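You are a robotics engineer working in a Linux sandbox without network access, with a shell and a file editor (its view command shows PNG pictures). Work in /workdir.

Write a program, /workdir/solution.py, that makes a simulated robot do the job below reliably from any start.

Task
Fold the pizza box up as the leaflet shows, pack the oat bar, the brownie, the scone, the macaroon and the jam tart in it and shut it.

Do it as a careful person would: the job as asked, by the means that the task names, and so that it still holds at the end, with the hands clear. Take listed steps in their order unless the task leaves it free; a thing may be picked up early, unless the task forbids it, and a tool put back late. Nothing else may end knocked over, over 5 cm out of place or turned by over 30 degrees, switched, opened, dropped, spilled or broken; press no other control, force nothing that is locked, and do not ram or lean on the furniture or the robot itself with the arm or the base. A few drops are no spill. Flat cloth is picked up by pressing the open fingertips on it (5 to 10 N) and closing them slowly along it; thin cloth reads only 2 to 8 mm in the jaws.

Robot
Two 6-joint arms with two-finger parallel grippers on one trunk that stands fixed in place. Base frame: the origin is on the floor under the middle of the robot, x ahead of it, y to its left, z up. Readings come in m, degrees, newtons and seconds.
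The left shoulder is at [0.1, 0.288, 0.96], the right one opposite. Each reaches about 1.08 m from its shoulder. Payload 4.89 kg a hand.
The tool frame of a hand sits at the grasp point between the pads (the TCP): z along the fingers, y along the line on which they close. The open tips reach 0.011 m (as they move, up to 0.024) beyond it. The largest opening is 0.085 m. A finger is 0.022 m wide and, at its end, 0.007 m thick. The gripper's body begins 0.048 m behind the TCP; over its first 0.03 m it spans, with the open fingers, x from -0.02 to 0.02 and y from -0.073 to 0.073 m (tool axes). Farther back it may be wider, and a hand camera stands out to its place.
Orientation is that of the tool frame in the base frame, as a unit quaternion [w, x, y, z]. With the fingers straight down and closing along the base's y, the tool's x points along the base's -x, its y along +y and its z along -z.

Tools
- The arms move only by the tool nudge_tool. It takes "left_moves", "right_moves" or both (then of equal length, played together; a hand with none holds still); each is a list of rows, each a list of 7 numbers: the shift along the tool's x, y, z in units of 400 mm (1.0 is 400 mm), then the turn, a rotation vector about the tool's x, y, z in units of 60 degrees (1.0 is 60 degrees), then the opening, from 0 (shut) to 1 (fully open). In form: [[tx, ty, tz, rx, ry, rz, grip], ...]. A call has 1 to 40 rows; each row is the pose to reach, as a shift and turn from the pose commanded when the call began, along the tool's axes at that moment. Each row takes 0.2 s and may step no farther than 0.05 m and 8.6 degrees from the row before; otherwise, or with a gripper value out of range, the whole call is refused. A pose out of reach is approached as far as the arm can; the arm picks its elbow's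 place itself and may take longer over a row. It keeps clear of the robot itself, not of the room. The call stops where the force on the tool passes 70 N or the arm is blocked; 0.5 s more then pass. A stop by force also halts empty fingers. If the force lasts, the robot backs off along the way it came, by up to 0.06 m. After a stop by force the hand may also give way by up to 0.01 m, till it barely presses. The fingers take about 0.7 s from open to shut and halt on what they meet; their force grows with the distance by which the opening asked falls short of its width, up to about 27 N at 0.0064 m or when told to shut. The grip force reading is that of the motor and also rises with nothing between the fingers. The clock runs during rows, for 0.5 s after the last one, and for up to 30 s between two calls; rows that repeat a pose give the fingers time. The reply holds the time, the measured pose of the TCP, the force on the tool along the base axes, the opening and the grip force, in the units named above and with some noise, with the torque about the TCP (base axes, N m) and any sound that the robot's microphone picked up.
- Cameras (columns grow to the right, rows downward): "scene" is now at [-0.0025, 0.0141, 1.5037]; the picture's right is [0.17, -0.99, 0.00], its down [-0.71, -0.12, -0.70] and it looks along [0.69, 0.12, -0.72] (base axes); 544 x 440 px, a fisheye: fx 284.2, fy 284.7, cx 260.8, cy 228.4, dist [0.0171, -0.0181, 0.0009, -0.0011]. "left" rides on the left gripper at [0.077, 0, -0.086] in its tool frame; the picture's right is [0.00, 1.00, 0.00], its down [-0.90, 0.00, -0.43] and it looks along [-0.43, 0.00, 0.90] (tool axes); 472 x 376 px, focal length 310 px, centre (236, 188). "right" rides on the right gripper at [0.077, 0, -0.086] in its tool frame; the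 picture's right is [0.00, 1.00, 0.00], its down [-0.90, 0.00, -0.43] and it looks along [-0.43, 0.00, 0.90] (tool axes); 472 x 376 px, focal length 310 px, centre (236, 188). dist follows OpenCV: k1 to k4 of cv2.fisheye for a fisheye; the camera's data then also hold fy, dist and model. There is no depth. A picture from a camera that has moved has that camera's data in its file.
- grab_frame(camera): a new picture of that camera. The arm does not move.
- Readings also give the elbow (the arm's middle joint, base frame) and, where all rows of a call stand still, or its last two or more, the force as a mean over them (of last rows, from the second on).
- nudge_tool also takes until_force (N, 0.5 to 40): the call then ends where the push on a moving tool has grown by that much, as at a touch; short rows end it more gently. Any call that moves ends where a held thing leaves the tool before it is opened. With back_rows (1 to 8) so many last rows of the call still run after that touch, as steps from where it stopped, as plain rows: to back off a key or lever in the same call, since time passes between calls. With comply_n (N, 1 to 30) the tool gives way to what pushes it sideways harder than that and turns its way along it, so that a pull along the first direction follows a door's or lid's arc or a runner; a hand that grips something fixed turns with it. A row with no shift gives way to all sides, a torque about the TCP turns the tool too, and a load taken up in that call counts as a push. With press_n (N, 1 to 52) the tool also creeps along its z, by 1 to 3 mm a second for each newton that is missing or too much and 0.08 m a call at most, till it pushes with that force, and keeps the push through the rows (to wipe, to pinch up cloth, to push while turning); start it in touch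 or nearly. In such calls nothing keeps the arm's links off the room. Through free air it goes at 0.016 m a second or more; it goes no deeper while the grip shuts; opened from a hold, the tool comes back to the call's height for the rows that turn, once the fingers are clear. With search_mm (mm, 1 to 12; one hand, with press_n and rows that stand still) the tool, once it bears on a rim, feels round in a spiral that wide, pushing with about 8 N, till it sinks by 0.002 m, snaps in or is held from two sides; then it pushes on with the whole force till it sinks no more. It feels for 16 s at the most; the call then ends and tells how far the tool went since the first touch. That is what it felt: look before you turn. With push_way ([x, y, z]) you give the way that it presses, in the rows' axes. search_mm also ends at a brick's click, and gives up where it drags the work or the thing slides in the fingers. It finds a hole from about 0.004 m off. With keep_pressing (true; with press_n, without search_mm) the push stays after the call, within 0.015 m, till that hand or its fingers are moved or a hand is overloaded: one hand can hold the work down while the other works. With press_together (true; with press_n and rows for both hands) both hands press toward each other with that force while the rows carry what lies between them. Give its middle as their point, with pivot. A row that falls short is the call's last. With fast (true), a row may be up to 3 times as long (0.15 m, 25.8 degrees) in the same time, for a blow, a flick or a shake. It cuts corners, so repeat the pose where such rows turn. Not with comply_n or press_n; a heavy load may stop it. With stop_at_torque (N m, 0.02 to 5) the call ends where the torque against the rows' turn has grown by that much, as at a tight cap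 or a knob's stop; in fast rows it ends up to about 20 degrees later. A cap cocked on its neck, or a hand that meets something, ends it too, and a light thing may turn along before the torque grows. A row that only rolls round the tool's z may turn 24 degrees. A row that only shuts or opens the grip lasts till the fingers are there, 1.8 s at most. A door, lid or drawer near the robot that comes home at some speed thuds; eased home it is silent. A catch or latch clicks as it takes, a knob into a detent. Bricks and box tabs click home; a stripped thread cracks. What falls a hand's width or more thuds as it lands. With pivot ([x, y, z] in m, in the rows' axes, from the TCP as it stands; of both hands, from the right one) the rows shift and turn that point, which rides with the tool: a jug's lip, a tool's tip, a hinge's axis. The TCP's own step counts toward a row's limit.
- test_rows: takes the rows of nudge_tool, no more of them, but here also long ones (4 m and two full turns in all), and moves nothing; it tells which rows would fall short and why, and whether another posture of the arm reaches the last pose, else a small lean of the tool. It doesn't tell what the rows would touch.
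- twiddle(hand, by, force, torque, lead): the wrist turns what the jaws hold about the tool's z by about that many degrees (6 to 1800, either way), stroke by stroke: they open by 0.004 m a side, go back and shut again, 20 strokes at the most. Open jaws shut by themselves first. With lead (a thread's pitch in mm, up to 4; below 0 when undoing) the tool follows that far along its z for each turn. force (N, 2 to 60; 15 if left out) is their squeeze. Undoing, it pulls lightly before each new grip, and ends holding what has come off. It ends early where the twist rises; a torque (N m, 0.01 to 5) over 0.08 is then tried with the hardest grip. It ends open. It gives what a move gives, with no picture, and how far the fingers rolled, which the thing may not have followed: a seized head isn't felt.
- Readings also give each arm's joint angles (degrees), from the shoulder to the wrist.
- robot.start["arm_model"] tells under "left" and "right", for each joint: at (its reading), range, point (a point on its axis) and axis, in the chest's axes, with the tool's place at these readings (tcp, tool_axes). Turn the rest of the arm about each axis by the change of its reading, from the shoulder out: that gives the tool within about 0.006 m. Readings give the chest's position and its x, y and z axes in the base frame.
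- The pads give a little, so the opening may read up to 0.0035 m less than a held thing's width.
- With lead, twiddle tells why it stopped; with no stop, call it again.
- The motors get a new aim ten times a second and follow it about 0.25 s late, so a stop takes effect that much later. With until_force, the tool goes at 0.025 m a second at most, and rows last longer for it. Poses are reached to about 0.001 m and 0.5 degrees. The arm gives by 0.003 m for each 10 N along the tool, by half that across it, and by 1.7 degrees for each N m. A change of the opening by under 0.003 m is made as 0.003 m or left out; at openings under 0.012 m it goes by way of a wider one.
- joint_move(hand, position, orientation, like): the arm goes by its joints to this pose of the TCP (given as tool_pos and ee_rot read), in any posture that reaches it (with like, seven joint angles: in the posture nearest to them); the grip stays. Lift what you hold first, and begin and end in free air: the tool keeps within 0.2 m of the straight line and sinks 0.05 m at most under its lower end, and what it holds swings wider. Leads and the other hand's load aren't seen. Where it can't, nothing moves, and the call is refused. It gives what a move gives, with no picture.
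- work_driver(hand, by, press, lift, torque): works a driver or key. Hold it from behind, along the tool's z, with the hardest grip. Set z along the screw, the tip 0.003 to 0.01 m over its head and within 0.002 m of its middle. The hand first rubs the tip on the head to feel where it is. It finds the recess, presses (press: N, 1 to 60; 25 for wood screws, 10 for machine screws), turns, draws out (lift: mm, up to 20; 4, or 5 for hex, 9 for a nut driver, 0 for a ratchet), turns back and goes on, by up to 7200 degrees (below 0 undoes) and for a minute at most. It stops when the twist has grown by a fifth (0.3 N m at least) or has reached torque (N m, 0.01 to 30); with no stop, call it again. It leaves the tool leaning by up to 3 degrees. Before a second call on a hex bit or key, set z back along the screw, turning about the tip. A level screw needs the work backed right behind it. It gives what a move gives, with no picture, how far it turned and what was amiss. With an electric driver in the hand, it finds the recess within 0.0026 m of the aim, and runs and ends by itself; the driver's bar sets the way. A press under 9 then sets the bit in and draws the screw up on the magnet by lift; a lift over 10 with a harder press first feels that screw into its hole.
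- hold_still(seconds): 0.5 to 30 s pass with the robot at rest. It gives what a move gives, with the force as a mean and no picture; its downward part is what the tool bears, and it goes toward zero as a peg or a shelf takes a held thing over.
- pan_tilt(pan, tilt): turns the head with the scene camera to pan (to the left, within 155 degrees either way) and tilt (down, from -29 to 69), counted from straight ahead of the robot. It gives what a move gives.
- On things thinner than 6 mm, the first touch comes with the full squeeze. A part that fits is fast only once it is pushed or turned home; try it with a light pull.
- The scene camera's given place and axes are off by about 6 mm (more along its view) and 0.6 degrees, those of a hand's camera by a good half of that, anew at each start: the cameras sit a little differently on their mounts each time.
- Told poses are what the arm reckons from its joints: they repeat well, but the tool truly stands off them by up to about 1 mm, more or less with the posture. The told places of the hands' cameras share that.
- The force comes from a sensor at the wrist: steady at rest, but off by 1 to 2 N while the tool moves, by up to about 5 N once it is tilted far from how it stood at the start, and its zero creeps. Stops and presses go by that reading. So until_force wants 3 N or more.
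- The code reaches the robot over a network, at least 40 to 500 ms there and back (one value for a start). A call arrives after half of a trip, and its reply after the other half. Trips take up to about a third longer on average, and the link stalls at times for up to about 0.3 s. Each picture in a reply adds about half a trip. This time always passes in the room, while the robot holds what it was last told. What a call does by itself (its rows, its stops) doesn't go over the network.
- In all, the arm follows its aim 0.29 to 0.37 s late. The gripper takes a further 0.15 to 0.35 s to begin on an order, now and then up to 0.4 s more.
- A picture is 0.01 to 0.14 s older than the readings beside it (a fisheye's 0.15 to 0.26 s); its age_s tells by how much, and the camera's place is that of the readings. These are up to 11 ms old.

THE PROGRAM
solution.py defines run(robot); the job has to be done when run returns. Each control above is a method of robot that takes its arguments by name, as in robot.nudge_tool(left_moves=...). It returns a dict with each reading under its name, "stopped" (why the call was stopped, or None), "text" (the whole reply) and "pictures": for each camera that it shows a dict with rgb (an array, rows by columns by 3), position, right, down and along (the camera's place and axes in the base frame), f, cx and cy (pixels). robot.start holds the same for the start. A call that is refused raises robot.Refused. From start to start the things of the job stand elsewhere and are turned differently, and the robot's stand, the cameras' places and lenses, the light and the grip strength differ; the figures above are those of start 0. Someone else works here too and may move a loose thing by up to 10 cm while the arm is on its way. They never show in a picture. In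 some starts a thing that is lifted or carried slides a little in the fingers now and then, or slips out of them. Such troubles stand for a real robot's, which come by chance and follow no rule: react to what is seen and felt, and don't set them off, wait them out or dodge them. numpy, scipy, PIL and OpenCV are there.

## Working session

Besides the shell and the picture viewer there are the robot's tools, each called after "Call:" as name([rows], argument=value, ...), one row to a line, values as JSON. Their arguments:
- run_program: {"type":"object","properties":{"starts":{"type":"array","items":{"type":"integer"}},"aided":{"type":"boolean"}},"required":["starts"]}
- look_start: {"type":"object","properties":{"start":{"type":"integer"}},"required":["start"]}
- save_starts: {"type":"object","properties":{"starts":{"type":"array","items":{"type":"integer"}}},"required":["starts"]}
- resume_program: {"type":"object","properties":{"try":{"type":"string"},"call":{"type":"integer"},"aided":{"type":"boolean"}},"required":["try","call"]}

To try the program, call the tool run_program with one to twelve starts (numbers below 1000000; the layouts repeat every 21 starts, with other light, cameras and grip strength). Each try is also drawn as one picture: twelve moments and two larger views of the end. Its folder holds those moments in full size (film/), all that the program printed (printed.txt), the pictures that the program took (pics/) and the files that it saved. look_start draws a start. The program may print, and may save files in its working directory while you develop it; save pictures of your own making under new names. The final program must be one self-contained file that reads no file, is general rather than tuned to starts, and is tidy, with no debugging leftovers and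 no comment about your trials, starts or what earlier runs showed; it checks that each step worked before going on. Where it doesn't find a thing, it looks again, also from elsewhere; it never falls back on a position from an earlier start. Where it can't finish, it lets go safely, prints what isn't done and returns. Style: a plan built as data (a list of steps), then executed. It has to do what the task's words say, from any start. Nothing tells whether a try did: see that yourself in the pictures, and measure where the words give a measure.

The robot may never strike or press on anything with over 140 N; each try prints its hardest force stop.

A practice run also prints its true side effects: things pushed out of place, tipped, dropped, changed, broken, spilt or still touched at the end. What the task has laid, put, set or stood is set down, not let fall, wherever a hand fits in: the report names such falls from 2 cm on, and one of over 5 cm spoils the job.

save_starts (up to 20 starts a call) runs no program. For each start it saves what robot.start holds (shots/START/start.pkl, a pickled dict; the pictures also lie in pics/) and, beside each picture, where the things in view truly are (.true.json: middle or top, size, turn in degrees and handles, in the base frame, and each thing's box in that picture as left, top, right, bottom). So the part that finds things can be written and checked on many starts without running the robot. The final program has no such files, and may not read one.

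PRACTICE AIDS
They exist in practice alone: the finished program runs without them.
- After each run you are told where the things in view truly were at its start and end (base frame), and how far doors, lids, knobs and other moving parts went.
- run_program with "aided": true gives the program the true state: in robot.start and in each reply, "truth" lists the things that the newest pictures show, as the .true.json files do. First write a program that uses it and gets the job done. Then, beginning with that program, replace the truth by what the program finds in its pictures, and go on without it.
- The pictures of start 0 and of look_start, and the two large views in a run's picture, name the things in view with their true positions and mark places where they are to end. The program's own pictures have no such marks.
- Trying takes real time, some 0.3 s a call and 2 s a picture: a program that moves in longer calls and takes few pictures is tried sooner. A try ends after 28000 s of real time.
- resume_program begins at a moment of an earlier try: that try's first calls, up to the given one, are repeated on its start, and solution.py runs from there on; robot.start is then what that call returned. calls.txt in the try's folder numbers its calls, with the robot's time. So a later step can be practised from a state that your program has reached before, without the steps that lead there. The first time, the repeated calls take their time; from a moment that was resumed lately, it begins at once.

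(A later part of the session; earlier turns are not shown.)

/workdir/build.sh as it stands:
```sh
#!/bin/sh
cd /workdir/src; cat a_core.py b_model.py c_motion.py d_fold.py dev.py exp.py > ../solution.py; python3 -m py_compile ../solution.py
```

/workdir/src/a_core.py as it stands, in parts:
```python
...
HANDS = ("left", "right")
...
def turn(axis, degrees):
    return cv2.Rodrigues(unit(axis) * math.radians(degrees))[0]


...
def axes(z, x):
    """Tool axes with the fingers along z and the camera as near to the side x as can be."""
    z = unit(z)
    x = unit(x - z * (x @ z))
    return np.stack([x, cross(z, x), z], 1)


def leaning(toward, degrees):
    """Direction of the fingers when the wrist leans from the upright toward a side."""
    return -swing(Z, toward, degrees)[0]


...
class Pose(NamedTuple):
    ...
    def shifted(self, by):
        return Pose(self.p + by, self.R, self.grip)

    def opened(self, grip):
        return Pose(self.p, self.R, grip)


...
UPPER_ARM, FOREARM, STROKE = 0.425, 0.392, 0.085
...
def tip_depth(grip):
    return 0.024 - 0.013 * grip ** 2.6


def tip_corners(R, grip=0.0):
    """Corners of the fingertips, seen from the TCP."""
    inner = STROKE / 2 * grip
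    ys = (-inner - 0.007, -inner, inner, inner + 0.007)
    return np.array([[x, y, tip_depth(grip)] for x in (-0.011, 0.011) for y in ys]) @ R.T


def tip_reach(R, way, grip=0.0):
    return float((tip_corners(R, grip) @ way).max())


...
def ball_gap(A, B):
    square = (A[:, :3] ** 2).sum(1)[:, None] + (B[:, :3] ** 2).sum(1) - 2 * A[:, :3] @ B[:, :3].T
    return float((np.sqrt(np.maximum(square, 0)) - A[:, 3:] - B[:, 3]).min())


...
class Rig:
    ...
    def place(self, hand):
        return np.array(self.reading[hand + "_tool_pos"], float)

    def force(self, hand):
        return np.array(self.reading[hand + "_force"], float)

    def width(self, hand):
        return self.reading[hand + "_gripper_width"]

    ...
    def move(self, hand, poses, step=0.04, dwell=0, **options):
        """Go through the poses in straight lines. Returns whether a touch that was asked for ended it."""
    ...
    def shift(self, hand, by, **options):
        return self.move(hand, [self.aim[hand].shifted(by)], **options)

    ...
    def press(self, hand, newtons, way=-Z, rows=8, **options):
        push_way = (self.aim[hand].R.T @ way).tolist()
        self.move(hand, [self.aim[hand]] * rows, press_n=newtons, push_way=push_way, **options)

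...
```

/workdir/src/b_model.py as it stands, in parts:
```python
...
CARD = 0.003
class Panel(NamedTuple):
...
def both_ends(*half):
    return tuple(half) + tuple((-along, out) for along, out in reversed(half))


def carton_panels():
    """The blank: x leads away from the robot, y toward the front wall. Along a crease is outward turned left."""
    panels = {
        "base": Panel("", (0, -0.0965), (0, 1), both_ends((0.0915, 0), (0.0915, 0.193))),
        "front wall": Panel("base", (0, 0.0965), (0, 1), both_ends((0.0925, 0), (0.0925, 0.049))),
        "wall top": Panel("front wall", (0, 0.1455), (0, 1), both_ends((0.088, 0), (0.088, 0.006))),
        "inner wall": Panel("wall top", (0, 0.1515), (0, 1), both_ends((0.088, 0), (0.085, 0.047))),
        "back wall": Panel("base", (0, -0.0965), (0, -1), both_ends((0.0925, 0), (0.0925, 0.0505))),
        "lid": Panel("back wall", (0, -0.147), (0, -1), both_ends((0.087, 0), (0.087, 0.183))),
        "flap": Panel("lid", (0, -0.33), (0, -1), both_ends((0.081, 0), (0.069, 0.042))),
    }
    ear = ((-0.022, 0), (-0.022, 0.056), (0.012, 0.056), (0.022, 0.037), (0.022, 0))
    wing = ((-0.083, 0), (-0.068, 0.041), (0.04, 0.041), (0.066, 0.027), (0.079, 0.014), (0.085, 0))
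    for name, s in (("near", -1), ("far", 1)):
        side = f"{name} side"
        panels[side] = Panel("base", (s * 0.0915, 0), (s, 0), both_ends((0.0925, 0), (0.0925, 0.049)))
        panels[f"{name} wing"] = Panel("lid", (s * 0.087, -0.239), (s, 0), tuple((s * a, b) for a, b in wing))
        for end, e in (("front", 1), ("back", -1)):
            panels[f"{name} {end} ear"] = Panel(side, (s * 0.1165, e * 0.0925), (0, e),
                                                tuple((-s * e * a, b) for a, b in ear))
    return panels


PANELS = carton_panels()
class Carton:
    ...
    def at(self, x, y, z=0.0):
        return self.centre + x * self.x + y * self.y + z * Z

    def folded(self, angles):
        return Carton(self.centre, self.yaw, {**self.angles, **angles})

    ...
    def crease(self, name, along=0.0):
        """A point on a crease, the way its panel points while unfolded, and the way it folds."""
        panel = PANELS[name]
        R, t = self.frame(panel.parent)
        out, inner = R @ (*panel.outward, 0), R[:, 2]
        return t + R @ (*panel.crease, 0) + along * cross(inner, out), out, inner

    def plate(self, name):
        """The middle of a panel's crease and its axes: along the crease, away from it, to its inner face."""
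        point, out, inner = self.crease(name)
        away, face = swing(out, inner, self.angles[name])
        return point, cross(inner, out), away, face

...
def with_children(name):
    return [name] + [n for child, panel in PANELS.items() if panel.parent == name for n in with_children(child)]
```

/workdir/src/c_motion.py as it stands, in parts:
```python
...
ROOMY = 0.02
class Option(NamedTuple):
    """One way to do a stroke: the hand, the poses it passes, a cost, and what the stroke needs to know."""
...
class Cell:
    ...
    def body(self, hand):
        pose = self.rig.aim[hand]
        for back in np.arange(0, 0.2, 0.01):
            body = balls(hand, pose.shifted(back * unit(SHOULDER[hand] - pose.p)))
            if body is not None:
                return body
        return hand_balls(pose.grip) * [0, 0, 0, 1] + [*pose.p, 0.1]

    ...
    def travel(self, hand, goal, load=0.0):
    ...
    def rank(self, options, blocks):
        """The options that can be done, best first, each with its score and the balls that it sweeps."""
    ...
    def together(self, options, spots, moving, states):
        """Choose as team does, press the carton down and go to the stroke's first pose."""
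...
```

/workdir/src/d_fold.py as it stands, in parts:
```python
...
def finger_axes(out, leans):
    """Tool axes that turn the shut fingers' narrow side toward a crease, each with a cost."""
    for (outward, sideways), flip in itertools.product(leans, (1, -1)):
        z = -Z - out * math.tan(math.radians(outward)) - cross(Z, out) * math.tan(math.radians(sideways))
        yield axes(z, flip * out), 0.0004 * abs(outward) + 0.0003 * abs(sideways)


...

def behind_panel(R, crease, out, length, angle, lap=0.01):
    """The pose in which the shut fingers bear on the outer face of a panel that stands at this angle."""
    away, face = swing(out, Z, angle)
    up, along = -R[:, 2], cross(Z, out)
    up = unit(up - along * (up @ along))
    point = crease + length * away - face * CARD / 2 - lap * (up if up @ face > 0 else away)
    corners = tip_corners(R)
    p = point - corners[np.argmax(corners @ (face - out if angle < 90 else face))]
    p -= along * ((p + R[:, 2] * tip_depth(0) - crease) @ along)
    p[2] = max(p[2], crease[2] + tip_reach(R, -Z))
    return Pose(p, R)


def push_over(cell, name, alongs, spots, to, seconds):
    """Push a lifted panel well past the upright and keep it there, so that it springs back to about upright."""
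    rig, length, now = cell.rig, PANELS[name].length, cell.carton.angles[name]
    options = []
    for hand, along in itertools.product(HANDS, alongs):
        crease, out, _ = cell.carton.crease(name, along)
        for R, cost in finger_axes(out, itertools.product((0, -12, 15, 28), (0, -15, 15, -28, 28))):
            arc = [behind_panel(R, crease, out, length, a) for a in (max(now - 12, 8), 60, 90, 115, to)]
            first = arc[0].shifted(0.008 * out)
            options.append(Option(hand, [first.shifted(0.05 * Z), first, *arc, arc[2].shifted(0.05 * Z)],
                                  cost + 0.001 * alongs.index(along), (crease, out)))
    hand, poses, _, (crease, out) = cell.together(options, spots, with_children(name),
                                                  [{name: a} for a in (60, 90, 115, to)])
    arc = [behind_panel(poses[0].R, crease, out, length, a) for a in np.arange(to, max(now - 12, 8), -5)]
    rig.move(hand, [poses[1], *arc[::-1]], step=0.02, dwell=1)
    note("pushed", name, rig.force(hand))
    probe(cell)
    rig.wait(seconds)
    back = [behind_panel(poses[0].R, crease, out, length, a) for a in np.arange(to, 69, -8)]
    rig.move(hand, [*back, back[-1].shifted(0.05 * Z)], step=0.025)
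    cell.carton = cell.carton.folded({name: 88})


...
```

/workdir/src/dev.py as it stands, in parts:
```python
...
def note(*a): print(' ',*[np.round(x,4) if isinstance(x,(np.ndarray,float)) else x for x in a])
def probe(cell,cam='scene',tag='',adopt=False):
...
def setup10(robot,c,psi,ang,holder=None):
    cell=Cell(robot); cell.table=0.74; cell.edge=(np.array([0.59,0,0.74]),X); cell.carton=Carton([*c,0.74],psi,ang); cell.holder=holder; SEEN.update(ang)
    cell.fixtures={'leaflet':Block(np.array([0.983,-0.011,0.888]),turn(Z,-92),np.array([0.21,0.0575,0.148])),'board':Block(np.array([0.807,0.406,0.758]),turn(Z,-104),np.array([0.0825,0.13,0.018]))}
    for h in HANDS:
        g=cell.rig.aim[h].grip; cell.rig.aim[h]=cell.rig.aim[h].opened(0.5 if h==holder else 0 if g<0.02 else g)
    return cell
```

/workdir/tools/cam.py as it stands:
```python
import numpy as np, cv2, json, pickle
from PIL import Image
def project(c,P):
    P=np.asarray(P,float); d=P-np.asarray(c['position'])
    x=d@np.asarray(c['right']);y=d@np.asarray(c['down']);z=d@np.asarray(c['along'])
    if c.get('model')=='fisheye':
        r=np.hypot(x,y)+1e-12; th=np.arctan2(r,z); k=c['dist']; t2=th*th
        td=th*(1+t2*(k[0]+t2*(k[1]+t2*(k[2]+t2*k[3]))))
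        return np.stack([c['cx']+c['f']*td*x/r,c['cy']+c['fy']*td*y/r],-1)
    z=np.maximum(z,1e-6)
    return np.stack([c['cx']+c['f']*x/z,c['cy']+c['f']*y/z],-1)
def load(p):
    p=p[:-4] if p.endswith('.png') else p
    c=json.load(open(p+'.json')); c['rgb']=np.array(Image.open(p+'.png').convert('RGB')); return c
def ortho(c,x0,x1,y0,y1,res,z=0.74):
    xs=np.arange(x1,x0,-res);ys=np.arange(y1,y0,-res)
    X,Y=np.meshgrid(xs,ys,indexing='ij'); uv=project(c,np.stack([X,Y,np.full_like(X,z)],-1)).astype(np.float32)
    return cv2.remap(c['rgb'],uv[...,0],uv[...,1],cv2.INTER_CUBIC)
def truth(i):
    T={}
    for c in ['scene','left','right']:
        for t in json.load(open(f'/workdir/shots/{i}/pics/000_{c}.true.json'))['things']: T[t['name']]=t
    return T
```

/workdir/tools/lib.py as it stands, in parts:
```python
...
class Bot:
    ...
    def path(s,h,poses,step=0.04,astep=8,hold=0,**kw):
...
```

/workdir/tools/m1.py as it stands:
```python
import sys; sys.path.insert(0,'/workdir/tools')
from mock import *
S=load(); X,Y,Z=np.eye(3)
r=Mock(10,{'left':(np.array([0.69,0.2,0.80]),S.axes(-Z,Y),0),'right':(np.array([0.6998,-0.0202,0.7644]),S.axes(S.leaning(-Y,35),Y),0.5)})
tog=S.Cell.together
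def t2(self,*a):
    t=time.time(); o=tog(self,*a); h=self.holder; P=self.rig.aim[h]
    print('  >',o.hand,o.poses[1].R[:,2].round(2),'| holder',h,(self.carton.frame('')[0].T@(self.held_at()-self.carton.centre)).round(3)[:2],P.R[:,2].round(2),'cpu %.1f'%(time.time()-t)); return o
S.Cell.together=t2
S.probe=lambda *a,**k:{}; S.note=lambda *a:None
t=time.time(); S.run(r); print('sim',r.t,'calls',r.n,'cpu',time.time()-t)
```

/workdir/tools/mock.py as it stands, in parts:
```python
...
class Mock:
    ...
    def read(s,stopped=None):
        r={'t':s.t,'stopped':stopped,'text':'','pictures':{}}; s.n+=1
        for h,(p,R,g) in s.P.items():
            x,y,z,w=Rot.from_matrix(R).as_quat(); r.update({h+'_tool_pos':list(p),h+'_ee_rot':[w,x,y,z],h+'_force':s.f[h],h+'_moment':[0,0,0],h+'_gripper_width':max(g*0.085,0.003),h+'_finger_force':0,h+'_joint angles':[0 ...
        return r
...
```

View /workdir/view/a.png

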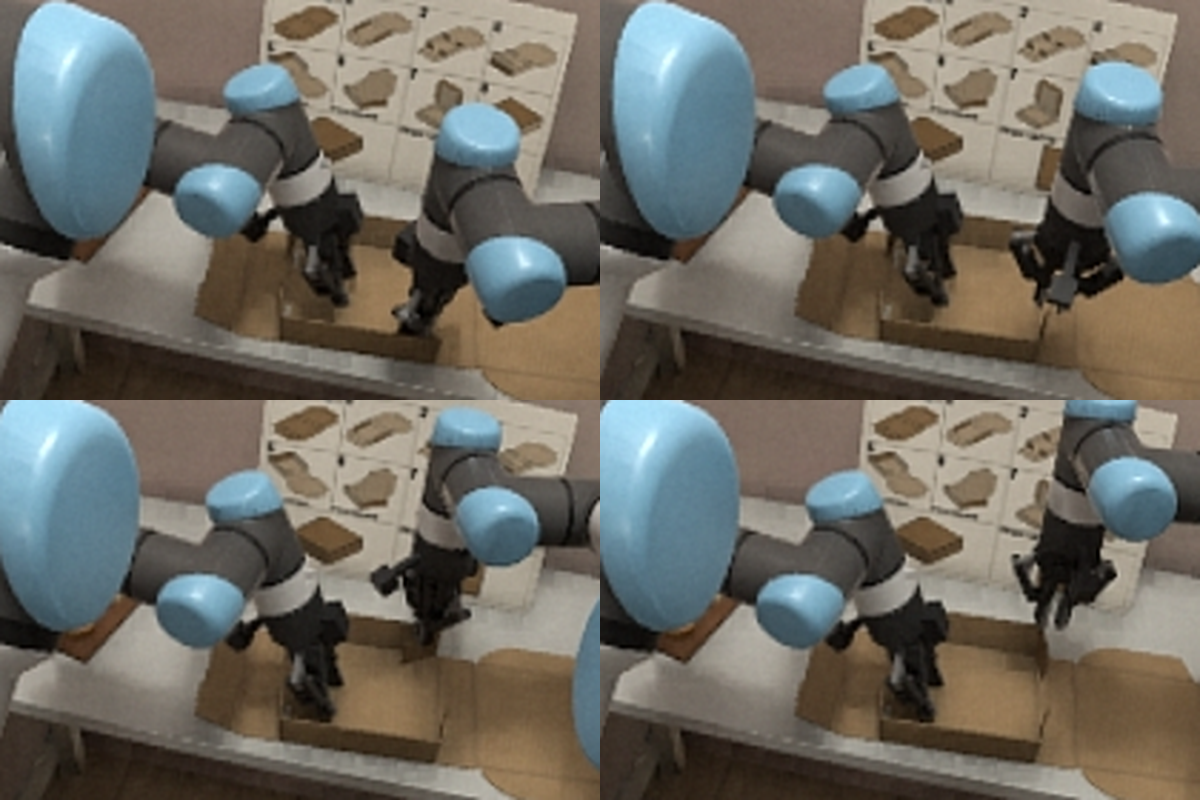

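```bash
cd /workdir; python3 - <<'E'
import sys; sys.path.insert(0,'tools')
from cam import *
import math
A={}
for i in range(40):
    T=truth(i)
    if 'pizza box' not in T: continue
    b=T['pizza box']; c=np.array(b['centre'][:2]); 
    ax=[v['axis'] for k,v in T.items() if k in('pizza box front wall','pizza box back wall','pizza box lid') and 'axis' in v]
    p=math.radians(b['yaw']-180); Xb=np.array([math.cos(p),math.sin(p)]);Yb=np.array([-Xb[1],Xb[0]])
    for k,v in T.items():
        if 'pivot' in v:
            for key in('pivot','centre','handles'):
                if key in v:
                    d=np.array(v[key]).reshape(-1)[:2]-c; A.setdefault((k[10:],key),[]).append([d@Xb,d@Yb])
for k in sorted(A): print(k,np.mean(A[k],0).round(4),len(A[k]))
E
```

```text
('back wall', 'centre') [-1.000e-04 -1.218e-01] 40
('back wall', 'pivot') [ 0.     -0.0966] 40
('front wall', 'centre') [0.0003 0.1218] 29
('front wall', 'pivot') [0.0003 0.0966] 29
('inner wall', 'centre') [0.0009 0.1782] 13
('inner wall', 'handles') [0.0008 0.1945] 13
('inner wall', 'pivot') [0.0007 0.1533] 13
('left back ear', 'centre') [ 0.1164 -0.1213] 18
('left back ear', 'handles') [ 0.1063 -0.1428] 18
('left back ear', 'pivot') [ 0.117  -0.0932] 18
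('left front ear', 'centre') [0.1162 0.1225] 1
('left front ear', 'handles') [0.1062 0.1451] 1
('left front ear', 'pivot') [0.1176 0.0931] 1
('left lid wing', 'centre') [ 0.1064 -0.2418] 7
('left lid wing', 'handles') [ 0.1205 -0.2529] 7
('left lid wing', 'pivot') [ 0.0867 -0.2384] 7
('left side', 'centre') [ 1.167e-01 -1.000e-04] 7
('left side', 'pivot') [ 0.0915 -0.0003] 7
('lid', 'centre') [-1.000e-04 -2.382e-01] 35
('lid', 'pivot') [-1.000e-04 -1.466e-01] 35
('lid flap', 'centre') [-0.0007 -0.35  ] 10
('lid flap', 'handles') [-0.0007 -0.3634] 10
('lid flap', 'pivot') [-0.0007 -0.3293] 10
('right back ear', 'centre') [-0.1165 -0.121 ] 40
('right back ear', 'handles') [-0.1124 -0.1425] 40
('right back ear', 'pivot') [-0.1171 -0.093 ] 40
('right front ear', 'centre') [-0.1162  0.1227] 37
('right front ear', 'handles') [-0.1119  0.1454] 37
('right front ear', 'pivot') [-0.1169  0.0933] 37
('right lid wing', 'centre') [-0.1069 -0.2415] 38
('right lid wing', 'handles') [-0.1212 -0.2529] 38
('right lid wing', 'pivot') [-0.0872 -0.238 ] 38
('right side', 'centre') [-0.1164  0.0002] 40
('right side', 'pivot') [-0.0913  0.0003] 40
('wall top', 'centre') [0.0004 0.1502] 21
('wall top', 'pivot') [0.0004 0.1466] 21
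```

```bash
cd /workdir; python3 - <<'E'
import re
p='src/b_model.py'; s=open(p).read()
a=s.index('    panels = {'); b=s.index('    return panels')
s=s[:a]+'''    panels = {
        "base": Panel("", (0, -0.0965), (0, 1), both_ends((0.0915, 0), (0.0915, 0.193))),
        "front wall": Panel("base", (0, 0.0965), (0, 1), both_ends((0.0925, 0), (0.0925, 0.05))),
        "wall top": Panel("front wall", (0, 0.1465), (0, 1), both_ends((0.088, 0), (0.088, 0.007))),
        "inner wall": Panel("wall top", (0, 0.1535), (0, 1), both_ends((0.088, 0), (0.085, 0.047))),
        "back wall": Panel("base", (0, -0.0965), (0, -1), both_ends((0.0925, 0), (0.0925, 0.05))),
        "lid": Panel("back wall", (0, -0.1465), (0, -1), both_ends((0.087, 0), (0.087, 0.183))),
        "flap": Panel("lid", (0, -0.3295), (0, -1), both_ends((0.081, 0), (0.069, 0.041))),
    }
    wing = ((-0.083, 0), (-0.068, 0.04), (0.04, 0.04), (0.066, 0.027), (0.079, 0.014), (0.085, 0))
    for name, s in (("near", -1), ("far", 1)):
        side = f"{name} side"
        panels[side] = Panel("base", (s * 0.0915, 0), (s, 0), both_ends((0.093, 0), (0.093, 0.05)))
        panels[f"{name} wing"] = Panel("lid", (s * 0.087, -0.238), (s, 0), tuple((s * a, b) for a, b in wing))
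        for end, e, length in (("front", 1, 0.059), ("back", -1, 0.056)):
            ear = ((-0.0225, 0), (-0.0225, length), (0.0125, length), (0.0225, length - 0.019), (0.0225, 0))
            panels[f"{name} {end} ear"] = Panel(side, (s * 0.117, e * 0.093), (0, e),
                                                tuple((-s * e * a, b) for a, b in ear))
'''+s[b:]
open(p,'w').write(s)
E
cat >> src/d_fold.py <<'E'

def wall_state(wall, roll):
    return {"front wall": wall, "wall top": roll / 3, "inner wall": roll * 2 / 3}


def raise_front(cell, spots):
    """Get under the lifted inner wall, stand the front wall up against the ears and start the roll."""
    rig, out = cell.rig, cell.carton.y
    states = [(0, 16), (10, 20), (20, 22), (35, 24), (50, 25), (65, 25), (80, 25), (90, 30), (91, 50), (91, 70),
              (91, 90)]

    def stroke(R):
        return [behind_panel(R, cell.carton.folded(wall_state(wall, roll)).crease("inner wall")[0], out,
                             PANELS["inner wall"].length, wall + roll, 0.012, cell.table) for wall, roll in states]

    options = []
    for hand, (R, cost) in itertools.product(HANDS, finger_axes(out, itertools.product((22, 10), (0, -15, 15, -28, 28)))):
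        arc = stroke(R)
        first = arc[0].shifted(0.012 * out)
        options.append(Option(hand, [first.shifted(0.06 * Z), first, *arc[::2], arc[-1].shifted(0.06 * Z)],
                              cost - 0.0008 * math.degrees(math.asin(-R[:, 2] @ out))))
    hand, poses, _, _ = cell.together(options, spots, [*with_children("front wall"), "near front ear", "far front ear"],
                                      [wall_state(*state) for state in states[::3]])
    arc = stroke(poses[0].R)
    rig.move(hand, [poses[1]], step=0.025)
    rig.move(hand, arc[:4], step=0.006)
    probe(cell, hand, rig.force(hand))
    rig.move(hand, arc[4:8], step=0.006)
    probe(cell, hand, rig.force(hand))
    rig.move(hand, arc[8:], step=0.006)
    probe(cell, hand, rig.force(hand))
    rig.move(hand, [*arc[-2:3:-1], arc[4].shifted(0.02 * out + 0.03 * Z)], step=0.02)
    cell.carton = cell.carton.folded(wall_state(52, 48))


def roll_wall(cell, spots):
    """Roll the inner wall over with one finger while the other backs the front wall, then squeeze it home."""
    rig, carton, gap = cell.rig, cell.carton, 0.04
    out, grip = carton.y, gap / STROKE

    def astride(R, y, z, grip):
        """Fingers on both sides of the front wall, the outer pad at y and the tips at height z."""
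        tips = carton.at(0, y - grip * STROKE / 2, z)
        return Pose(tips - carton.x * (R[:, 2] @ carton.x) * tip_depth(grip) + Z * tip_reach(R, -Z, grip), R, grip)

    def on_inner_wall(R, wall, roll):
        point, _, away, face = carton.folded(wall_state(wall, roll)).plate("inner wall")
        touch = point + 0.032 * away - face * CARD / 2 - carton.centre
        return astride(R, touch @ out + 0.007 + gap, touch[2], grip)

    options = []
    for hand, lean, flip in itertools.product(HANDS, (0, -12, 12, -24, 24), (1, -1)):
        R = axes(leaning(carton.x, lean), flip * carton.x)
        first = on_inner_wall(R, 45, 45).shifted(0.01 * out)
        options.append(Option(hand, [first.shifted(0.03 * Z), first, on_inner_wall(R, 90, 70),
                                     astride(R, 0.0995, 0.024, grip), astride(R, 0.0985, 0.024, 0.12)], 0.0005 * abs(lean)))
    hand, poses, _, _ = cell.together(options, spots, [*with_children("front wall"), "near front ear", "far front ear"],
                                      [wall_state(90, 90)])
    R = poses[0].R
    rig.move(hand, [poses[1], *(on_inner_wall(R, *s) for s in ((55, 50), (70, 55), (85, 60), (90, 70)))], step=0.008)
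    probe(cell, hand, rig.force(hand))
    for z in (0.055, 0.045, 0.035, 0.026):
        rig.move(hand, [astride(R, 0.0995, z, grip)], step=0.003, dwell=1)
        probe(cell, hand, rig.force(hand))
    for a, b in ((grip, 0.35), (0.35, 0.25), (0.25, 0.18), (0.18, 0.14)):
        rig.move(hand, [astride(R, 0.099, 0.026, g) for g in np.linspace(a, b, 4)[1:]], dwell=3)
        probe(cell, hand, (rig.force(hand), rig.width(hand), rig.reading[hand + "_finger_force"], rig.reading["text"][-80:]))
    return hand, R, astride

E
python3 - <<'E'
p='/workdir/src/d_fold.py'; s=open(p).read()
s=s.replace("def behind_panel(R, crease, out, length, angle, lap=0.01):","def behind_panel(R, crease, out, length, angle, lap, table):").replace("p[2] = max(p[2], crease[2] + tip_reach(R, -Z))","p[2] = max(p[2], table + CARD / 2 + tip_reach(R, -Z))").replace("out, length, a) for","out, length, a, 0.01, cell.table) for")
open(p,'w').write(s)
E
cat > src/exp.py <<'E'
def run(robot):
    ang={'near side':83,'far side':82,'inner wall':18.3,'wall top':2,**{n:80 for n in PANELS if 'ear' in n[-3:]}}
    cell=setup10(robot,[0.7028,0.0012],3.1,ang,'left'); cell.rig.aim['right']=cell.rig.aim['right'].opened(0.2)
    probe(cell,adopt=True); note(cell.carton.centre,cell.carton.yaw)
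    spots=[(0,-0.02),(0,-0.04)]
    raise_front(cell,spots); probe(cell,adopt=True)
    hand,R,astride=roll_wall(cell,spots); rig=cell.rig
    rig.grip(hand,0); probe(cell,hand,(rig.force(hand),rig.width(hand),rig.reading['text'][-80:]))
    rig.grip(hand,0.4); rig.shift(hand,0.07*Z); probe(cell,hand); probe(cell)
E
./build.sh; python3 - <<'E'
s=open('/workdir/tools/m1.py').read()
s=s.replace("{'left':(np.array([0.69,0.2,0.80]),S.axes(-Z,Y),0),'right':(np.array([0.6998,-0.0202,0.7644]),S.axes(S.leaning(-Y,35),Y),0.5)}","{'right':(np.array([0.77,-0.09,0.85]),S.axes(-Z,Y),0.2),'left':(np.array([0.68,0.045,0.7644]),S.axes(S.leaning(Y,25),Y),0.5)}")
open('/workdir/tools/m1.py','w').write(s)
E
python3 tools/m1.py
```

```text
  > left [ 0.02 -0.37 -0.93] | holder right [ 0.   -0.02] [-0.01  0.42 -0.91] cpu 0.9
  > left [-0. -0. -1.] | holder right [ 0.   -0.02] [-0.02  0.57 -0.82] cpu 0.2
sim 63.40000000000017 calls 30 cpu 1.4113361835479736
```

Call:
resume_program(try="028_start10", call=201, aided=true)

```text
start 10: the program ran to its end; ended at 655 s after 48 calls; force stops 0; side effects: bake box is still touched; picture: runs/029_start10/film.png
truly, at the start (base frame, m): pizza box middle [0.763, 0.003, 0.741], turned -180.0 degrees; oat bar middle [0.866, 0.435, 0.76], turned -18.0 degrees; pizza box inside top [0.763, 0.001, 0.743], turned -180.0 degrees; brownie middle [0.769, 0.458, 0.762], turned -98.0 degrees; scone middle [0.883, 0.345, 0.763], turned -84.0 degrees; macaroon middle [0.797, 0.363, 0.763], turned 166.0 degrees; jam tart middle [0.712, 0.386, 0.76], turned 166.0 degrees; pizza box right back ear middle [0.648, -0.119, 0.741], turned to 0.0 degrees (shut 90.0, open 0.0); pizza box right side middle [0.647, 0.002, 0.741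], turned to 0.0 degrees (shut 90.0, open 0.0); pizza box right lid wing middle [0.658, -0.24, 0.741], turned to 0.0 degrees (shut 90.0, open 0.0); pizza box back wall middle [0.764, -0.119, 0.741], turned to -0.0 degrees (shut 90.0, open 0.0); pizza box right front ear middle [0.646, 0.124, 0.741], turned to -0.0 degrees (shut 90.0, open 0.0); pizza box lid middle [0.765, -0.236, 0.741], turned to 0.0 degrees (shut 90.0, open 0.0); pizza box front wall middle [0.763, 0.124, 0.741], turned to -0.0 degrees (shut 90.0, open 0.0); serving board middle [0.807, 0.406, 0.745], turned -104.0 degrees
truly, at the end (base frame, m): pizza box middle [0.704, 0.002, 0.741], turned -177.0 degrees; pizza box inside top [0.704, 0.0, 0.743], turned -177.0 degrees; scone middle [0.883, 0.345, 0.763], turned -84.0 degrees; macaroon middle [0.797, 0.363, 0.763], turned 166.0 degrees; pizza box inner wall middle [0.698, 0.11, 0.8], turned to 71.6 degrees (shut 90.0, open 0.0); pizza box wall top middle [0.697, 0.13, 0.784], turned to 25.9 degrees (shut 90.0, open 0.0); pizza box back wall middle [0.711, -0.12, 0.741], turned to 0.2 degrees (shut 90.0, open 0.0); pizza box left back ear middle [0.778, -0.092, 0.77], turned to 81.2 degrees (shut 90.0, open 0.0); pizza box right back ear middle [0.643, -0.1, 0.77], turned to 80.4 degrees (shut 90.0, open 0.0); pizza box left side middle [0.799, 0.007, 0.766], turned to 81.8 degrees (shut 90.0, open 0.0); pizza box right side middle [0.61, -0.004, 0.766], turned to 82.9 degrees (shut 90.0, open 0.0); pizza box front wall middle [0.698, 0.114, 0.761], turned to 51.3 degrees (shut 90.0, open 0.0); pizza box right front ear middle [0.633, 0.093, 0.77], turned to 85.1 degrees (shut 90.0, open 0.0); pizza box left front ear middle [0.765, 0.101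, 0.77], turned to 84.9 degrees (shut 90.0, open 0.0); pizza box lid middle [0.718, -0.236, 0.742], turned to -0.2 degrees (shut 90.0, open 0.0); pizza box left lid wing middle [0.825, -0.233, 0.742], turned to 0.1 degrees (shut 90.0, open 0.0)
truly, parts that move: pizza box right back ear turns from 90 (shut) to 0 (open) degrees: 0 at the start, -8.4 to 143.9 on the way, 80.4 at the end; pizza box right side turns from 90 (shut) to 0 (open) degrees: 0 at the start, 0 to 138.3 on the way, 82.9 at the end; pizza box right lid wing turns from 90 (shut) to 0 (open) degrees: 0 at the start, 0 to 0.2 on the way, 0.1 at the end; pizza box back wall turns from 90 (shut) to 0 (open) degrees: -0 at the start, -0 to 0.3 on the way, 0.2 at the end; pizza box right front ear turns from 90 (shut) to 0 (open) degrees: -0 at the start, -8.4 to 145.4 on the way, 85.1 at the end; pizza box lid turns from 90 (shut) to 0 (open) degrees: 0 at the start, -0.3 to 0 on the way, -0.2 at the end; pizza box front wall turns from 90 (shut) to 0 (open) degrees: -0 at the start, -0 to 93.1 on the way, 51.3 at the end; pizza box inner wall turns from 90 (shut) to 0 (open) degrees: 18.5 at the start, 18.3 to 122.5 on the way, 71.6 at the end
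   T581  {'fbe': 81} ([0.703, 0.001], -177.0, 0) hold [-3.9  3.3 39.3]
  [0.703  0.0014 0.74  ] 3.5111
   T601 [ 0.1  3.2 -2.1] {'fw': 24, 'wt': 11, 'iw': 34} ([0.703, 0.001], -177.0, 0) hold [-6.6 -0.4 39.4]
   T605 [0.7 3.4 1.1] {'fw': 81, 'iw': 36, 'ns': 80, 'nfe': 88, 'fs': 80, 'ffe': 87} ([0.703, 0.001], -177.0, 0) hold [-6.8 -0.8 39.7]
   T608 [0.7 3.1 4.6] {'fw': 93, 'wt': 26, 'iw': 56, 'nfe': 108, 'ffe': 107} ([0.703, 0.001], -177.0, 0) hold [-6.8 -0.6 39.4]
   T612  {'fw': 49, 'wt': 10, 'iw': 26, 'nfe': 85} ([0.703, 0.001], -177.0, 0) hold [-6.9 -1.  40.1]
   T629 [2.3 2.1 1.9] {'fw': 91, 'wt': 19, 'iw': 43, 'nfe': 94, 'ffe': 94} ([0.704, 0.001], -177.0, 0) hold [-6.8  0.2 39.9]
   T632 [-1.4 -0.3  4.3] {'wt': 24, 'iw': 57} ([0.704, 0.001], -177.0, 0) hold [-6.7  0.4 39.7]
   T635 [-1.4  0.3  6.6] {'fw': 88, 'wt': 23, 'iw': 76, 'nfe': 90, 'ffe': 90} ([0.704, 0.001], -177.0, 0) hold [-6.9 -0.2 39.2]
   T638 [-2.6  0.  12.9] {'wt': 18, 'iw': 92, 'nfe': 89, 'fs': 81, 'ffe': 89} ([0.704, 0.001], -177.0, 0) hold [-5.9  0.3 38.9]
   T639 [-0.5 -6.3 11. ] {'iw': 99, 'ns': 82} ([0.704, 0.001], -177.0, 0) hold [-6.3  0.4 39.4]
   T642 (array([  0.4, -10.8,  11.2]), 0.0452, 8.3, '0013], [0.0, 1.0, 0.0002], [-0.0013, -0.0002, 1.0]]\nhead pan, tilt: [15.4, 44.0]') {'wt': 20, 'iw': 106, 'ns': 83, 'fs': 83} ([0.704, 0.001], -177.0, 0) hold [-5.9  1.  39.4]
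   T644 (array([-2.5, -7.3, 20. ]), 0.032, 15.3, '0016], [0.0, 1.0, 0.0002], [-0.0016, -0.0002, 1.0]]\nhead pan, tilt: [15.4, 44.0]') {'wt': 28, 'iw': 111, 'ns': 84, 'fs': 84} ([0.704, 0.002], -177.0, 0) hold [-5.3  1.1 38.8]
   T646 (array([-0.4, -4.6, 14.5]), 0.0184, 9.0, '0014], [0.0, 1.0, 0.0001], [-0.0014, -0.0001, 1.0]]\nhead pan, tilt: [15.4, 44.0]') {'fw': 89, 'wt': 38, 'iw': 115, 'ns': 86, 'fs': 86} ([0.704, 0.002], -177.0, 0) hold [-5.9  0.9 39.1]
   T649 (array([ 0.5, -4.4,  5.5]), 0.014, 4.3, '0012], [0.0, 1.0, 0.0001], [-0.0012, -0.0001, 1.0]]\nhead pan, tilt: [15.4, 44.0]') {'fw': 90, 'wt': 45, 'iw': 122, 'ns': 87, 'fs': 87} ([0.704, 0.002], -177.0, 0) hold [-6.1  1.  39.6]
   T651 (array([ 3.2, -1. ,  1.1]), 0.0104, ', 0.0, 0.001], [0.0, 1.0, 0.0], [-0.001, 0.0, 1.0]]\nhead pan, tilt: [15.4, 44.0]') {'wt': 54} ([0.704, 0.002], -177.0, 0) hold [-6.2  0.6 40.1]
   T654  {'fw': 51, 'wt': 26, 'iw': 72, 'ns': 83, 'nfe': 85, 'fs': 82, 'ffe': 85} ([0.704, 0.002], -177.0, 0) hold [-5.3  0.4 39.3]
   T654  {} ([0.704, 0.002], -177.0, 0) hold [-5.3  0.4 39.3]
```

```bash
cd /workdir; tail -9 runs/029_start10/calls.txt; cat >> src/d_fold.py <<'E'

def top_presses(carton, hand):
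    """Ways to push down on the top of the front wall with the shut fingertips."""
    for x, lean, back, roll in itertools.product((-0.07, -0.05, 0.05, 0.07), (0, -15, 15, -28, 28, -40, 40), (0, 10),
                                                 (0, 90, 180, 270)):
        R = axes(turn(carton.x, back) @ leaning(carton.x, lean), turn(Z, roll) @ carton.y)
        corners = tip_corners(R)
        lowest = corners[corners[:, 2] < corners[:, 2].min() + 0.004].mean(0)
        pose = Pose(carton.at(x, 0.092, 0.05) - lowest * [1, 1, 0] + Z * tip_reach(R, -Z), R)
        yield Option(hand, [pose.shifted(0.05 * Z), pose], 0.0001 * abs(lean) + 0.0004 * back + 0.002 * (roll % 180 > 0))

E
cat > src/exp.py <<'E'
def run(robot):
    ang={'near side':87,'far side':87,'inner wall':122,'wall top':45,'front wall':90,**{n:80 for n in PANELS if 'ear' in n[-3:]}}
    cell=setup10(robot,[0.7038,0.0016],3.4,ang,'right'); rig=cell.rig; rig.aim['left']=rig.aim['left'].opened(0.14)
    ranked=cell.rank(top_presses(cell.carton,'right'),[]); body=cell.body('left')
    s,o,g=max(((s+1.5*min(ball_gap(sw,body),ROOMY),o,ball_gap(sw,body)) for s,o,sw in ranked),key=lambda e:e[0]); note(s,g,o.poses[1].p,o.poses[1].R[:,2])
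    cell.travel('right',o.poses[0]); probe(cell,'left')
    rig.move('right',[o.poses[1].shifted(0.012*Z)],step=0.02)
    for n in (10,20,30,40,50):
        rig.press('right',n,keep_pressing=True); probe(cell,'left',(n,rig.force('right'),rig.place('right')[2]-o.poses[1].p[2],rig.width('left'),rig.force('left'),[l for l in rig.reading['text'].split('\n') if 'sound' in l or 'click' in l]))
    rig.grip('left',0,dwell=3);probe(cell,'left',(rig.force('right'),rig.place('right')[2]-o.poses[1].p[2],rig.width('left'),rig.force('left'),[l for l in rig.reading['text'].split('\n') if 'sound' in l or 'click' in l]))
    note(list(rig.reading))
    rig.shift('right',0.05*Z); rig.grip('left',0.4); rig.shift('left',0.07*Z); probe(cell,'left'); probe(cell)
E
./build.sh
```

```text
241 646.2 s grab_frame
242 649.1 s nudge_tool
243 649.3 s grab_frame
244 651.3 s nudge_tool
245 651.5 s grab_frame
246 653.1 s nudge_tool
247 654.3 s nudge_tool
248 654.4 s grab_frame
249 654.7 s grab_frame
```

Call:
resume_program(try="029_start10", call=242, aided=true)

```text
start 10: the program ran to its end; ended at 681 s after 23 calls; force stops 0; side effects: none; picture: runs/030_start10/film.png
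truly, at the start (base frame, m): pizza box middle [0.763, 0.003, 0.741], turned -180.0 degrees; oat bar middle [0.866, 0.435, 0.76], turned -18.0 degrees; pizza box inside top [0.763, 0.001, 0.743], turned -180.0 degrees; brownie middle [0.769, 0.458, 0.762], turned -98.0 degrees; scone middle [0.883, 0.345, 0.763], turned -84.0 degrees; macaroon middle [0.797, 0.363, 0.763], turned 166.0 degrees; jam tart middle [0.712, 0.386, 0.76], turned 166.0 degrees; pizza box right back ear middle [0.648, -0.119, 0.741], turned to 0.0 degrees (shut 90.0, open 0.0); pizza box right side middle [0.647, 0.002, 0.741], turned to 0.0 degrees (shut 90.0, open 0.0); pizza box right lid wing middle [0.658, -0.24, 0.741], turned to 0.0 degrees (shut 90.0, open 0.0); pizza box back wall middle [0.764, -0.119, 0.741], turned to -0.0 degrees (shut 90.0, open 0.0); pizza box right front ear middle [0.646, 0.124, 0.741], turned to -0.0 degrees (shut 90.0, open 0.0); pizza box lid middle [0.765, -0.236, 0.741], turned to 0.0 degrees (shut 90.0, open 0.0); pizza box front wall middle [0.763, 0.124, 0.741], turned to -0.0 degrees (shut 90.0, open 0.0); serving board middle [0.807, 0.406, 0.745], turned -104.0 degrees
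truly, at the end (base frame, m): pizza box middle [0.707, -0.003, 0.741], turned -178.0 degrees; oat bar middle [0.866, 0.435, 0.76], turned -18.0 degrees; pizza box inside top [0.707, -0.004, 0.743], turned -178.0 degrees; scone middle [0.883, 0.345, 0.763], turned -84.0 degrees; macaroon middle [0.797, 0.363, 0.763], turned 166.0 degrees; pizza box inner wall middle [0.703, 0.101, 0.794], turned to 71.3 degrees (shut 90.0, open 0.0); pizza box right front ear middle [0.638, 0.091, 0.77], turned to 85.1 degrees (shut 90.0, open 0.0); pizza box wall top middle [0.702, 0.125, 0.784], turned to 42.0 degrees (shut 90.0, open 0.0); pizza box front wall middle [0.702, 0.109, 0.761], turned to 51.7 degrees (shut 90.0, open 0.0); pizza box right side middle [0.612, -0.006, 0.767], turned to 83.3 degrees (shut 90.0, open 0.0); pizza box left side middle [0.801, 0.001, 0.767], turned to 83.5 degrees (shut 90.0, open 0.0); pizza box left back ear middle [0.777, -0.098, 0.769], turned to 81.2 degrees (shut 90.0, open 0.0); pizza box back wall middle [0.711, -0.124, 0.742], turned to 0.0 degrees (shut 90.0, open 0.0); leaflet middle [0.983, -0.011, 0.888], turned -92.0 degrees; serving board middle [0.807, 0.406, 0.745], turned -104.0 degrees; pizza box right lid wing middle [0.609, -0.248, 0.742], turned to 0.4 degrees (shut 90.0, open 0.0)
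truly, parts that move: pizza box right back ear turns from 90 (shut) to 0 (open) degrees: 0 at the start, 0 to 80.4 on the way, 80.4 at the end; pizza box right side turns from 90 (shut) to 0 (open) degrees: 0 at the start, 0 to 88.3 on the way, 83.3 at the end; pizza box right lid wing turns from 90 (shut) to 0 (open) degrees: 0 at the start, 0 to 0.4 on the way, 0.4 at the end; pizza box back wall turns from 90 (shut) to 0 (open) degrees: -0 at the start, -1.2 to 0.2 on the way, 0 at the end; pizza box right front ear turns from 90 (shut) to 0 (open) degrees: -0 at the start, -0 to 108.3 on the way, 85.1 at the end; pizza box lid turns from 90 (shut) to 0 (open) degrees: 0 at the start, -0.3 to 0.1 on the way, -0 at the end; pizza box front wall turns from 90 (shut) to 0 (open) degrees: -0 at the start, -0 to 93.1 on the way, 51.7 at the end; pizza box left back ear turns from 90 (shut) to 0 (open) degrees: 81.2 at the start, 81.2 to 81.2 on the way, 81.2 at the end
  0.0153 0.0009 [0.6215 0.0889 0.8155] [ 0.6417  0.0381 -0.766 ]
   T658  {'wt': 44, 'fbe': 81} ([0.704, 0.003], -177.0, 0) hold None
   T662 (10, array([-1.4, -1.9,  9.6]), np.float64(0.005244269658592593), 0.0144, array([ 0.9,  0.2, -0.3]), []) {} ([0.704, 0.003], -177.0, 0) hold None
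   T665 (20, array([-3. , -3.6, 20.7]), np.float64(0.004944269658592626), 0.0144, array([ 1.8,  1.8, -1.2]), []) {'wt': 45} ([0.704, 0.003], -177.0, 0) hold None
   T667 (30, array([-2.8, -5.7, 27.7]), np.float64(0.0027442696585926463), 0.0136, array([ 1.8,  4.6, -0.5]), []) {'fw': 89, 'wt': 74, 'iw': 96, 'ns': 88, 'fs': 88} ([0.704, 0.003], -177.0, 0) hold None
   T670 (40, array([-4.6, -7.1, 40.8]), np.float64(0.0019442696585926234), 0.014, array([ 3. ,  4.3, -2. ]), []) {'wt': 76, 'iw': 95, 'bw': -1} ([0.704, 0.003], -177.0, 1) hold None
   T673 (50, array([-5.5, -7.7, 50.1]), np.float64(0.0015442696585925564), 0.014, array([ 3.5,  4.5, -1.8]), []) {} ([0.703, 0.003], -177.0, 1) hold None
   T675 (array([-5.1, -8.1, 50.1]), np.float64(0.0015442696585925564), 0.014, array([ 2.9,  3.9, -2.1]), []) {} ([0.703, 0.003], -177.0, 1) hold None
  ['stopped', 'text', 't', 'left_tool_pos', 'left_ee_rot', 'left_force', 'left_mean force', 'left_moment', 'left_gripper_width', 'left_finger_force', 'left_joint angles', 'left_elbow', 'right_tool_pos', 'right_ee_rot', 'right_force', 'right_mean force', 'right_still pressing with', 'right_moment', 'right_gripper_width', 'right_finger_force', 'right_joint angles', 'right_elbow', "left joints allow a turn about the tool's z of", 'chest position', 'chest axes', 'head pan, tilt', 'truth', 'pictures']
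   T680  {'fw': 52, 'wt': 42, 'iw': 71, 'bw': 0, 'ns': 83, 'fs': 84} ([0.707, -0.003], -178.0, 0) hold None
   T680  {} ([0.707, -0.003], -178.0, 0) hold None
```

```bash
cd /workdir; cat >> src/dev.py <<'E'
def extra(rig): return [l[:100] for l in rig.reading['text'].split('\n') if not l.startswith(('t:','left_','right_','chest','head','left joints','right joints'))]
E
cat > src/exp.py <<'E'
def run(robot):
    ang={'near side':87,'far side':87,'inner wall':122,'wall top':45,'front wall':90,**{n:80 for n in PANELS if 'ear' in n[-3:]}}
    cell=setup10(robot,[0.7038,0.0016],3.4,ang,'right'); rig=cell.rig; rig.aim['left']=rig.aim['left'].opened(0.14)
    rig.move('left',[rig.aim['left'].shifted(-0.013*Z+0.02*cell.carton.x)],step=0.004)
    ranked=cell.rank(top_presses(cell.carton,'right'),[]); body=cell.body('left')
    s,o,g=max(((s+1.5*min(ball_gap(sw,body),ROOMY),o,ball_gap(sw,body)) for s,o,sw in ranked),key=lambda e:e[0]); note(s,g,o.poses[1].p,o.poses[1].R[:,2])
    cell.travel('right',o.poses[0])
    def show(t): e=extra(rig); probe(cell,'left',(t,rig.force('right').tolist(),round(float(rig.place('right')[2]-o.poses[1].p[2]),4),rig.width('left'),rig.reading['left_finger_force'],e))
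    show('start'); rig.grip('left',0); show('squeeze')
    rig.move('right',[o.poses[1].shifted(0.01*Z)],step=0.02)
    for n in (30,40,50):
        rig.press('right',n,keep_pressing=True); show(n)
    rig.grip('left',0.13,dwell=4); show('loose')
    rig.press('right',15,keep_pressing=True); show(15)
    rig.grip('left',0); show('squeeze')
    rig.press('right',50,keep_pressing=True); show(50)
    rig.shift('right',0.05*Z); rig.grip('left',0.4); rig.shift('left',0.08*Z); probe(cell,'left'); probe(cell)
E
./build.sh
```

```text
(no output)
```

Call:
resume_program(try="029_start10", call=242, aided=true)

```text
start 10: the program ran to its end; ended at 688 s after 29 calls; force stops 0; side effects: none; picture: runs/031_start10/film.png
truly, at the start (base frame, m): pizza box middle [0.763, 0.003, 0.741], turned -180.0 degrees; oat bar middle [0.866, 0.435, 0.76], turned -18.0 degrees; pizza box inside top [0.763, 0.001, 0.743], turned -180.0 degrees; brownie middle [0.769, 0.458, 0.762], turned -98.0 degrees; scone middle [0.883, 0.345, 0.763], turned -84.0 degrees; macaroon middle [0.797, 0.363, 0.763], turned 166.0 degrees; jam tart middle [0.712, 0.386, 0.76], turned 166.0 degrees; pizza box right back ear middle [0.648, -0.119, 0.741], turned to 0.0 degrees (shut 90.0, open 0.0); pizza box right side middle [0.647, 0.002, 0.741], turned to 0.0 degrees (shut 90.0, open 0.0); pizza box right lid wing middle [0.658, -0.24, 0.741], turned to 0.0 degrees (shut 90.0, open 0.0); pizza box back wall middle [0.764, -0.119, 0.741], turned to -0.0 degrees (shut 90.0, open 0.0); pizza box right front ear middle [0.646, 0.124, 0.741], turned to -0.0 degrees (shut 90.0, open 0.0); pizza box lid middle [0.765, -0.236, 0.741], turned to 0.0 degrees (shut 90.0,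 open 0.0); pizza box front wall middle [0.763, 0.124, 0.741], turned to -0.0 degrees (shut 90.0, open 0.0); serving board middle [0.807, 0.406, 0.745], turned -104.0 degrees
truly, at the end (base frame, m): pizza box middle [0.705, 0.0, 0.742], turned -177.0 degrees; pizza box inside top [0.705, -0.002, 0.743], turned -177.0 degrees; scone middle [0.883, 0.345, 0.763], turned -84.0 degrees; pizza box wall top middle [0.7, 0.093, 0.791], turned to 91.3 degrees (shut 90.0, open 0.0); pizza box right front ear middle [0.638, 0.09, 0.767], turned to 89.6 degrees (shut 90.0, open 0.0); pizza box inner wall middle [0.701, 0.089, 0.767], turned to 87.9 degrees (shut 90.0, open 0.0); pizza box front wall middle [0.7, 0.097, 0.767], turned to 89.4 degrees (shut 90.0, open 0.0); pizza box left front ear middle [0.763, 0.096, 0.767], turned to 89.6 degrees (shut 90.0, open 0.0); pizza box right side middle [0.613, -0.004, 0.767], turned to 89.7 degrees (shut 90.0, open 0.0); pizza box left side middle [0.796, 0.004, 0.767], turned to 89.7 degrees (shut 90.0, open 0.0); pizza box right back ear middle [0.645, -0.101, 0.767], turned to 80.4 degrees (shut 90.0, open 0.0); pizza box left back ear middle [0.773, -0.095, 0.767], turned to 81.2 degrees (shut 90.0, open 0.0); pizza box back wall middle [0.711, -0.122, 0.742], turned to -0.2 degrees (shut 90.0, open 0.0); leaflet middle [0.983, -0.011, 0.888], turned -92.0 degrees; serving board middle [0.807, 0.406, 0.745], turned -104.0 degrees; pizza box right lid wing middle [0.61, -0.247, 0.742], turned to 0.1 degrees (shut 90.0, open 0.0)
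truly, parts that move: pizza box right back ear turns from 90 (shut) to 0 (open) degrees: 0 at the start, 0 to 80.4 on the way, 80.4 at the end; pizza box right side turns from 90 (shut) to 0 (open) degrees: 0 at the start, 0 to 89.7 on the way, 89.7 at the end; pizza box right lid wing turns from 90 (shut) to 0 (open) degrees: 0 at the start, 0 to 0.1 on the way, 0.1 at the end; pizza box back wall turns from 90 (shut) to 0 (open) degrees: -0 at the start, -2.3 to 0.2 on the way, -0.2 at the end; pizza box right front ear turns from 90 (shut) to 0 (open) degrees: -0 at the start, -0 to 90 on the way, 89.6 at the end; pizza box lid turns from 90 (shut) to 0 (open) degrees: 0 at the start, -1.2 to 0.2 on the way, 0.2 at the end; pizza box front wall turns from 90 (shut) to 0 (open) degrees: -0 at the start, -0 to 90.5 on the way, 89.4 at the end; pizza box wall top turns from 90 (shut) to 0 (open) degrees: 44.7 at the start, 44.7 to 93.9 on the way, 91.3 at the end
  0.036 0.0133 [0.6184 0.0887 0.8129] [ 0.6417  0.0381 -0.766 ]
   T663 ('start', [-0.4, -0.8, 0.2], 0.0501, 0.014, 4.1, []) {'wt': 50, 'nfe': 90, 'ffe': 90, 'fbe': 81} ([0.705, 0.002], -177.0, 0) hold None
   T666 ('squeeze', [-0.8, -0.7, 0.4], 0.0501, 0.0092, 20.3, []) {'wt': 59, 'iw': 121} ([0.704, 0.0], -177.0, 0) hold None
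   T670 (30, [-3.6, -4.6, 28.9], 0.0019, 0.0092, 19.8, []) {'wt': 60, 'iw': 119, 'bw': -1, 'ns': 88, 'fs': 88} ([0.704, 0.0], -177.0, 1) hold None
   T672 (40, [-4.6, -4.7, 38.9], 0.0015, 0.0092, 19.0, []) {'wt': 63, 'iw': 116} ([0.704, 0.0], -177.0, 1) hold None
   T675 (50, [-5.6, -9.0, 48.9], -0.0009, 0.0096, 19.2, ['heard: click, click']) {'wt': 87, 'iw': 94, 'ns': 89, 'fs': 89} ([0.704, 0.0], -178.0, 1) hold None
   T677 ('loose', [-3.3, -3.1, 47.0], -0.0015, 0.012, 1.8, []) {'wt': 94, 'iw': 86, 'bw': -2, 'lid': -1} ([0.704, 0.0], -178.0, 2) hold None
   T680 (15, [0.1, -1.7, 15.9], -0.0011, 0.0116, 0.4, []) {'wt': 93, 'bw': -1, 'lid': 0} ([0.704, 0.0], -178.0, 1) hold None
   T681 ('squeeze', [0.1, -3.0, 16.1], -0.0011, 0.0096, 19.6, []) {'iw': 88} ([0.703, 0.0], -178.0, 0) hold None
   T684 (50, [-6.7, -6.8, 49.5], -0.0016, 0.0096, 19.8, []) {} ([0.703, 0.0], -178.0, 1) hold None
   T688  {'wt': 91} ([0.705, 0.0], -177.0, 0) hold None
   T688  {} ([0.705, 0.0], -177.0, 0) hold None
```

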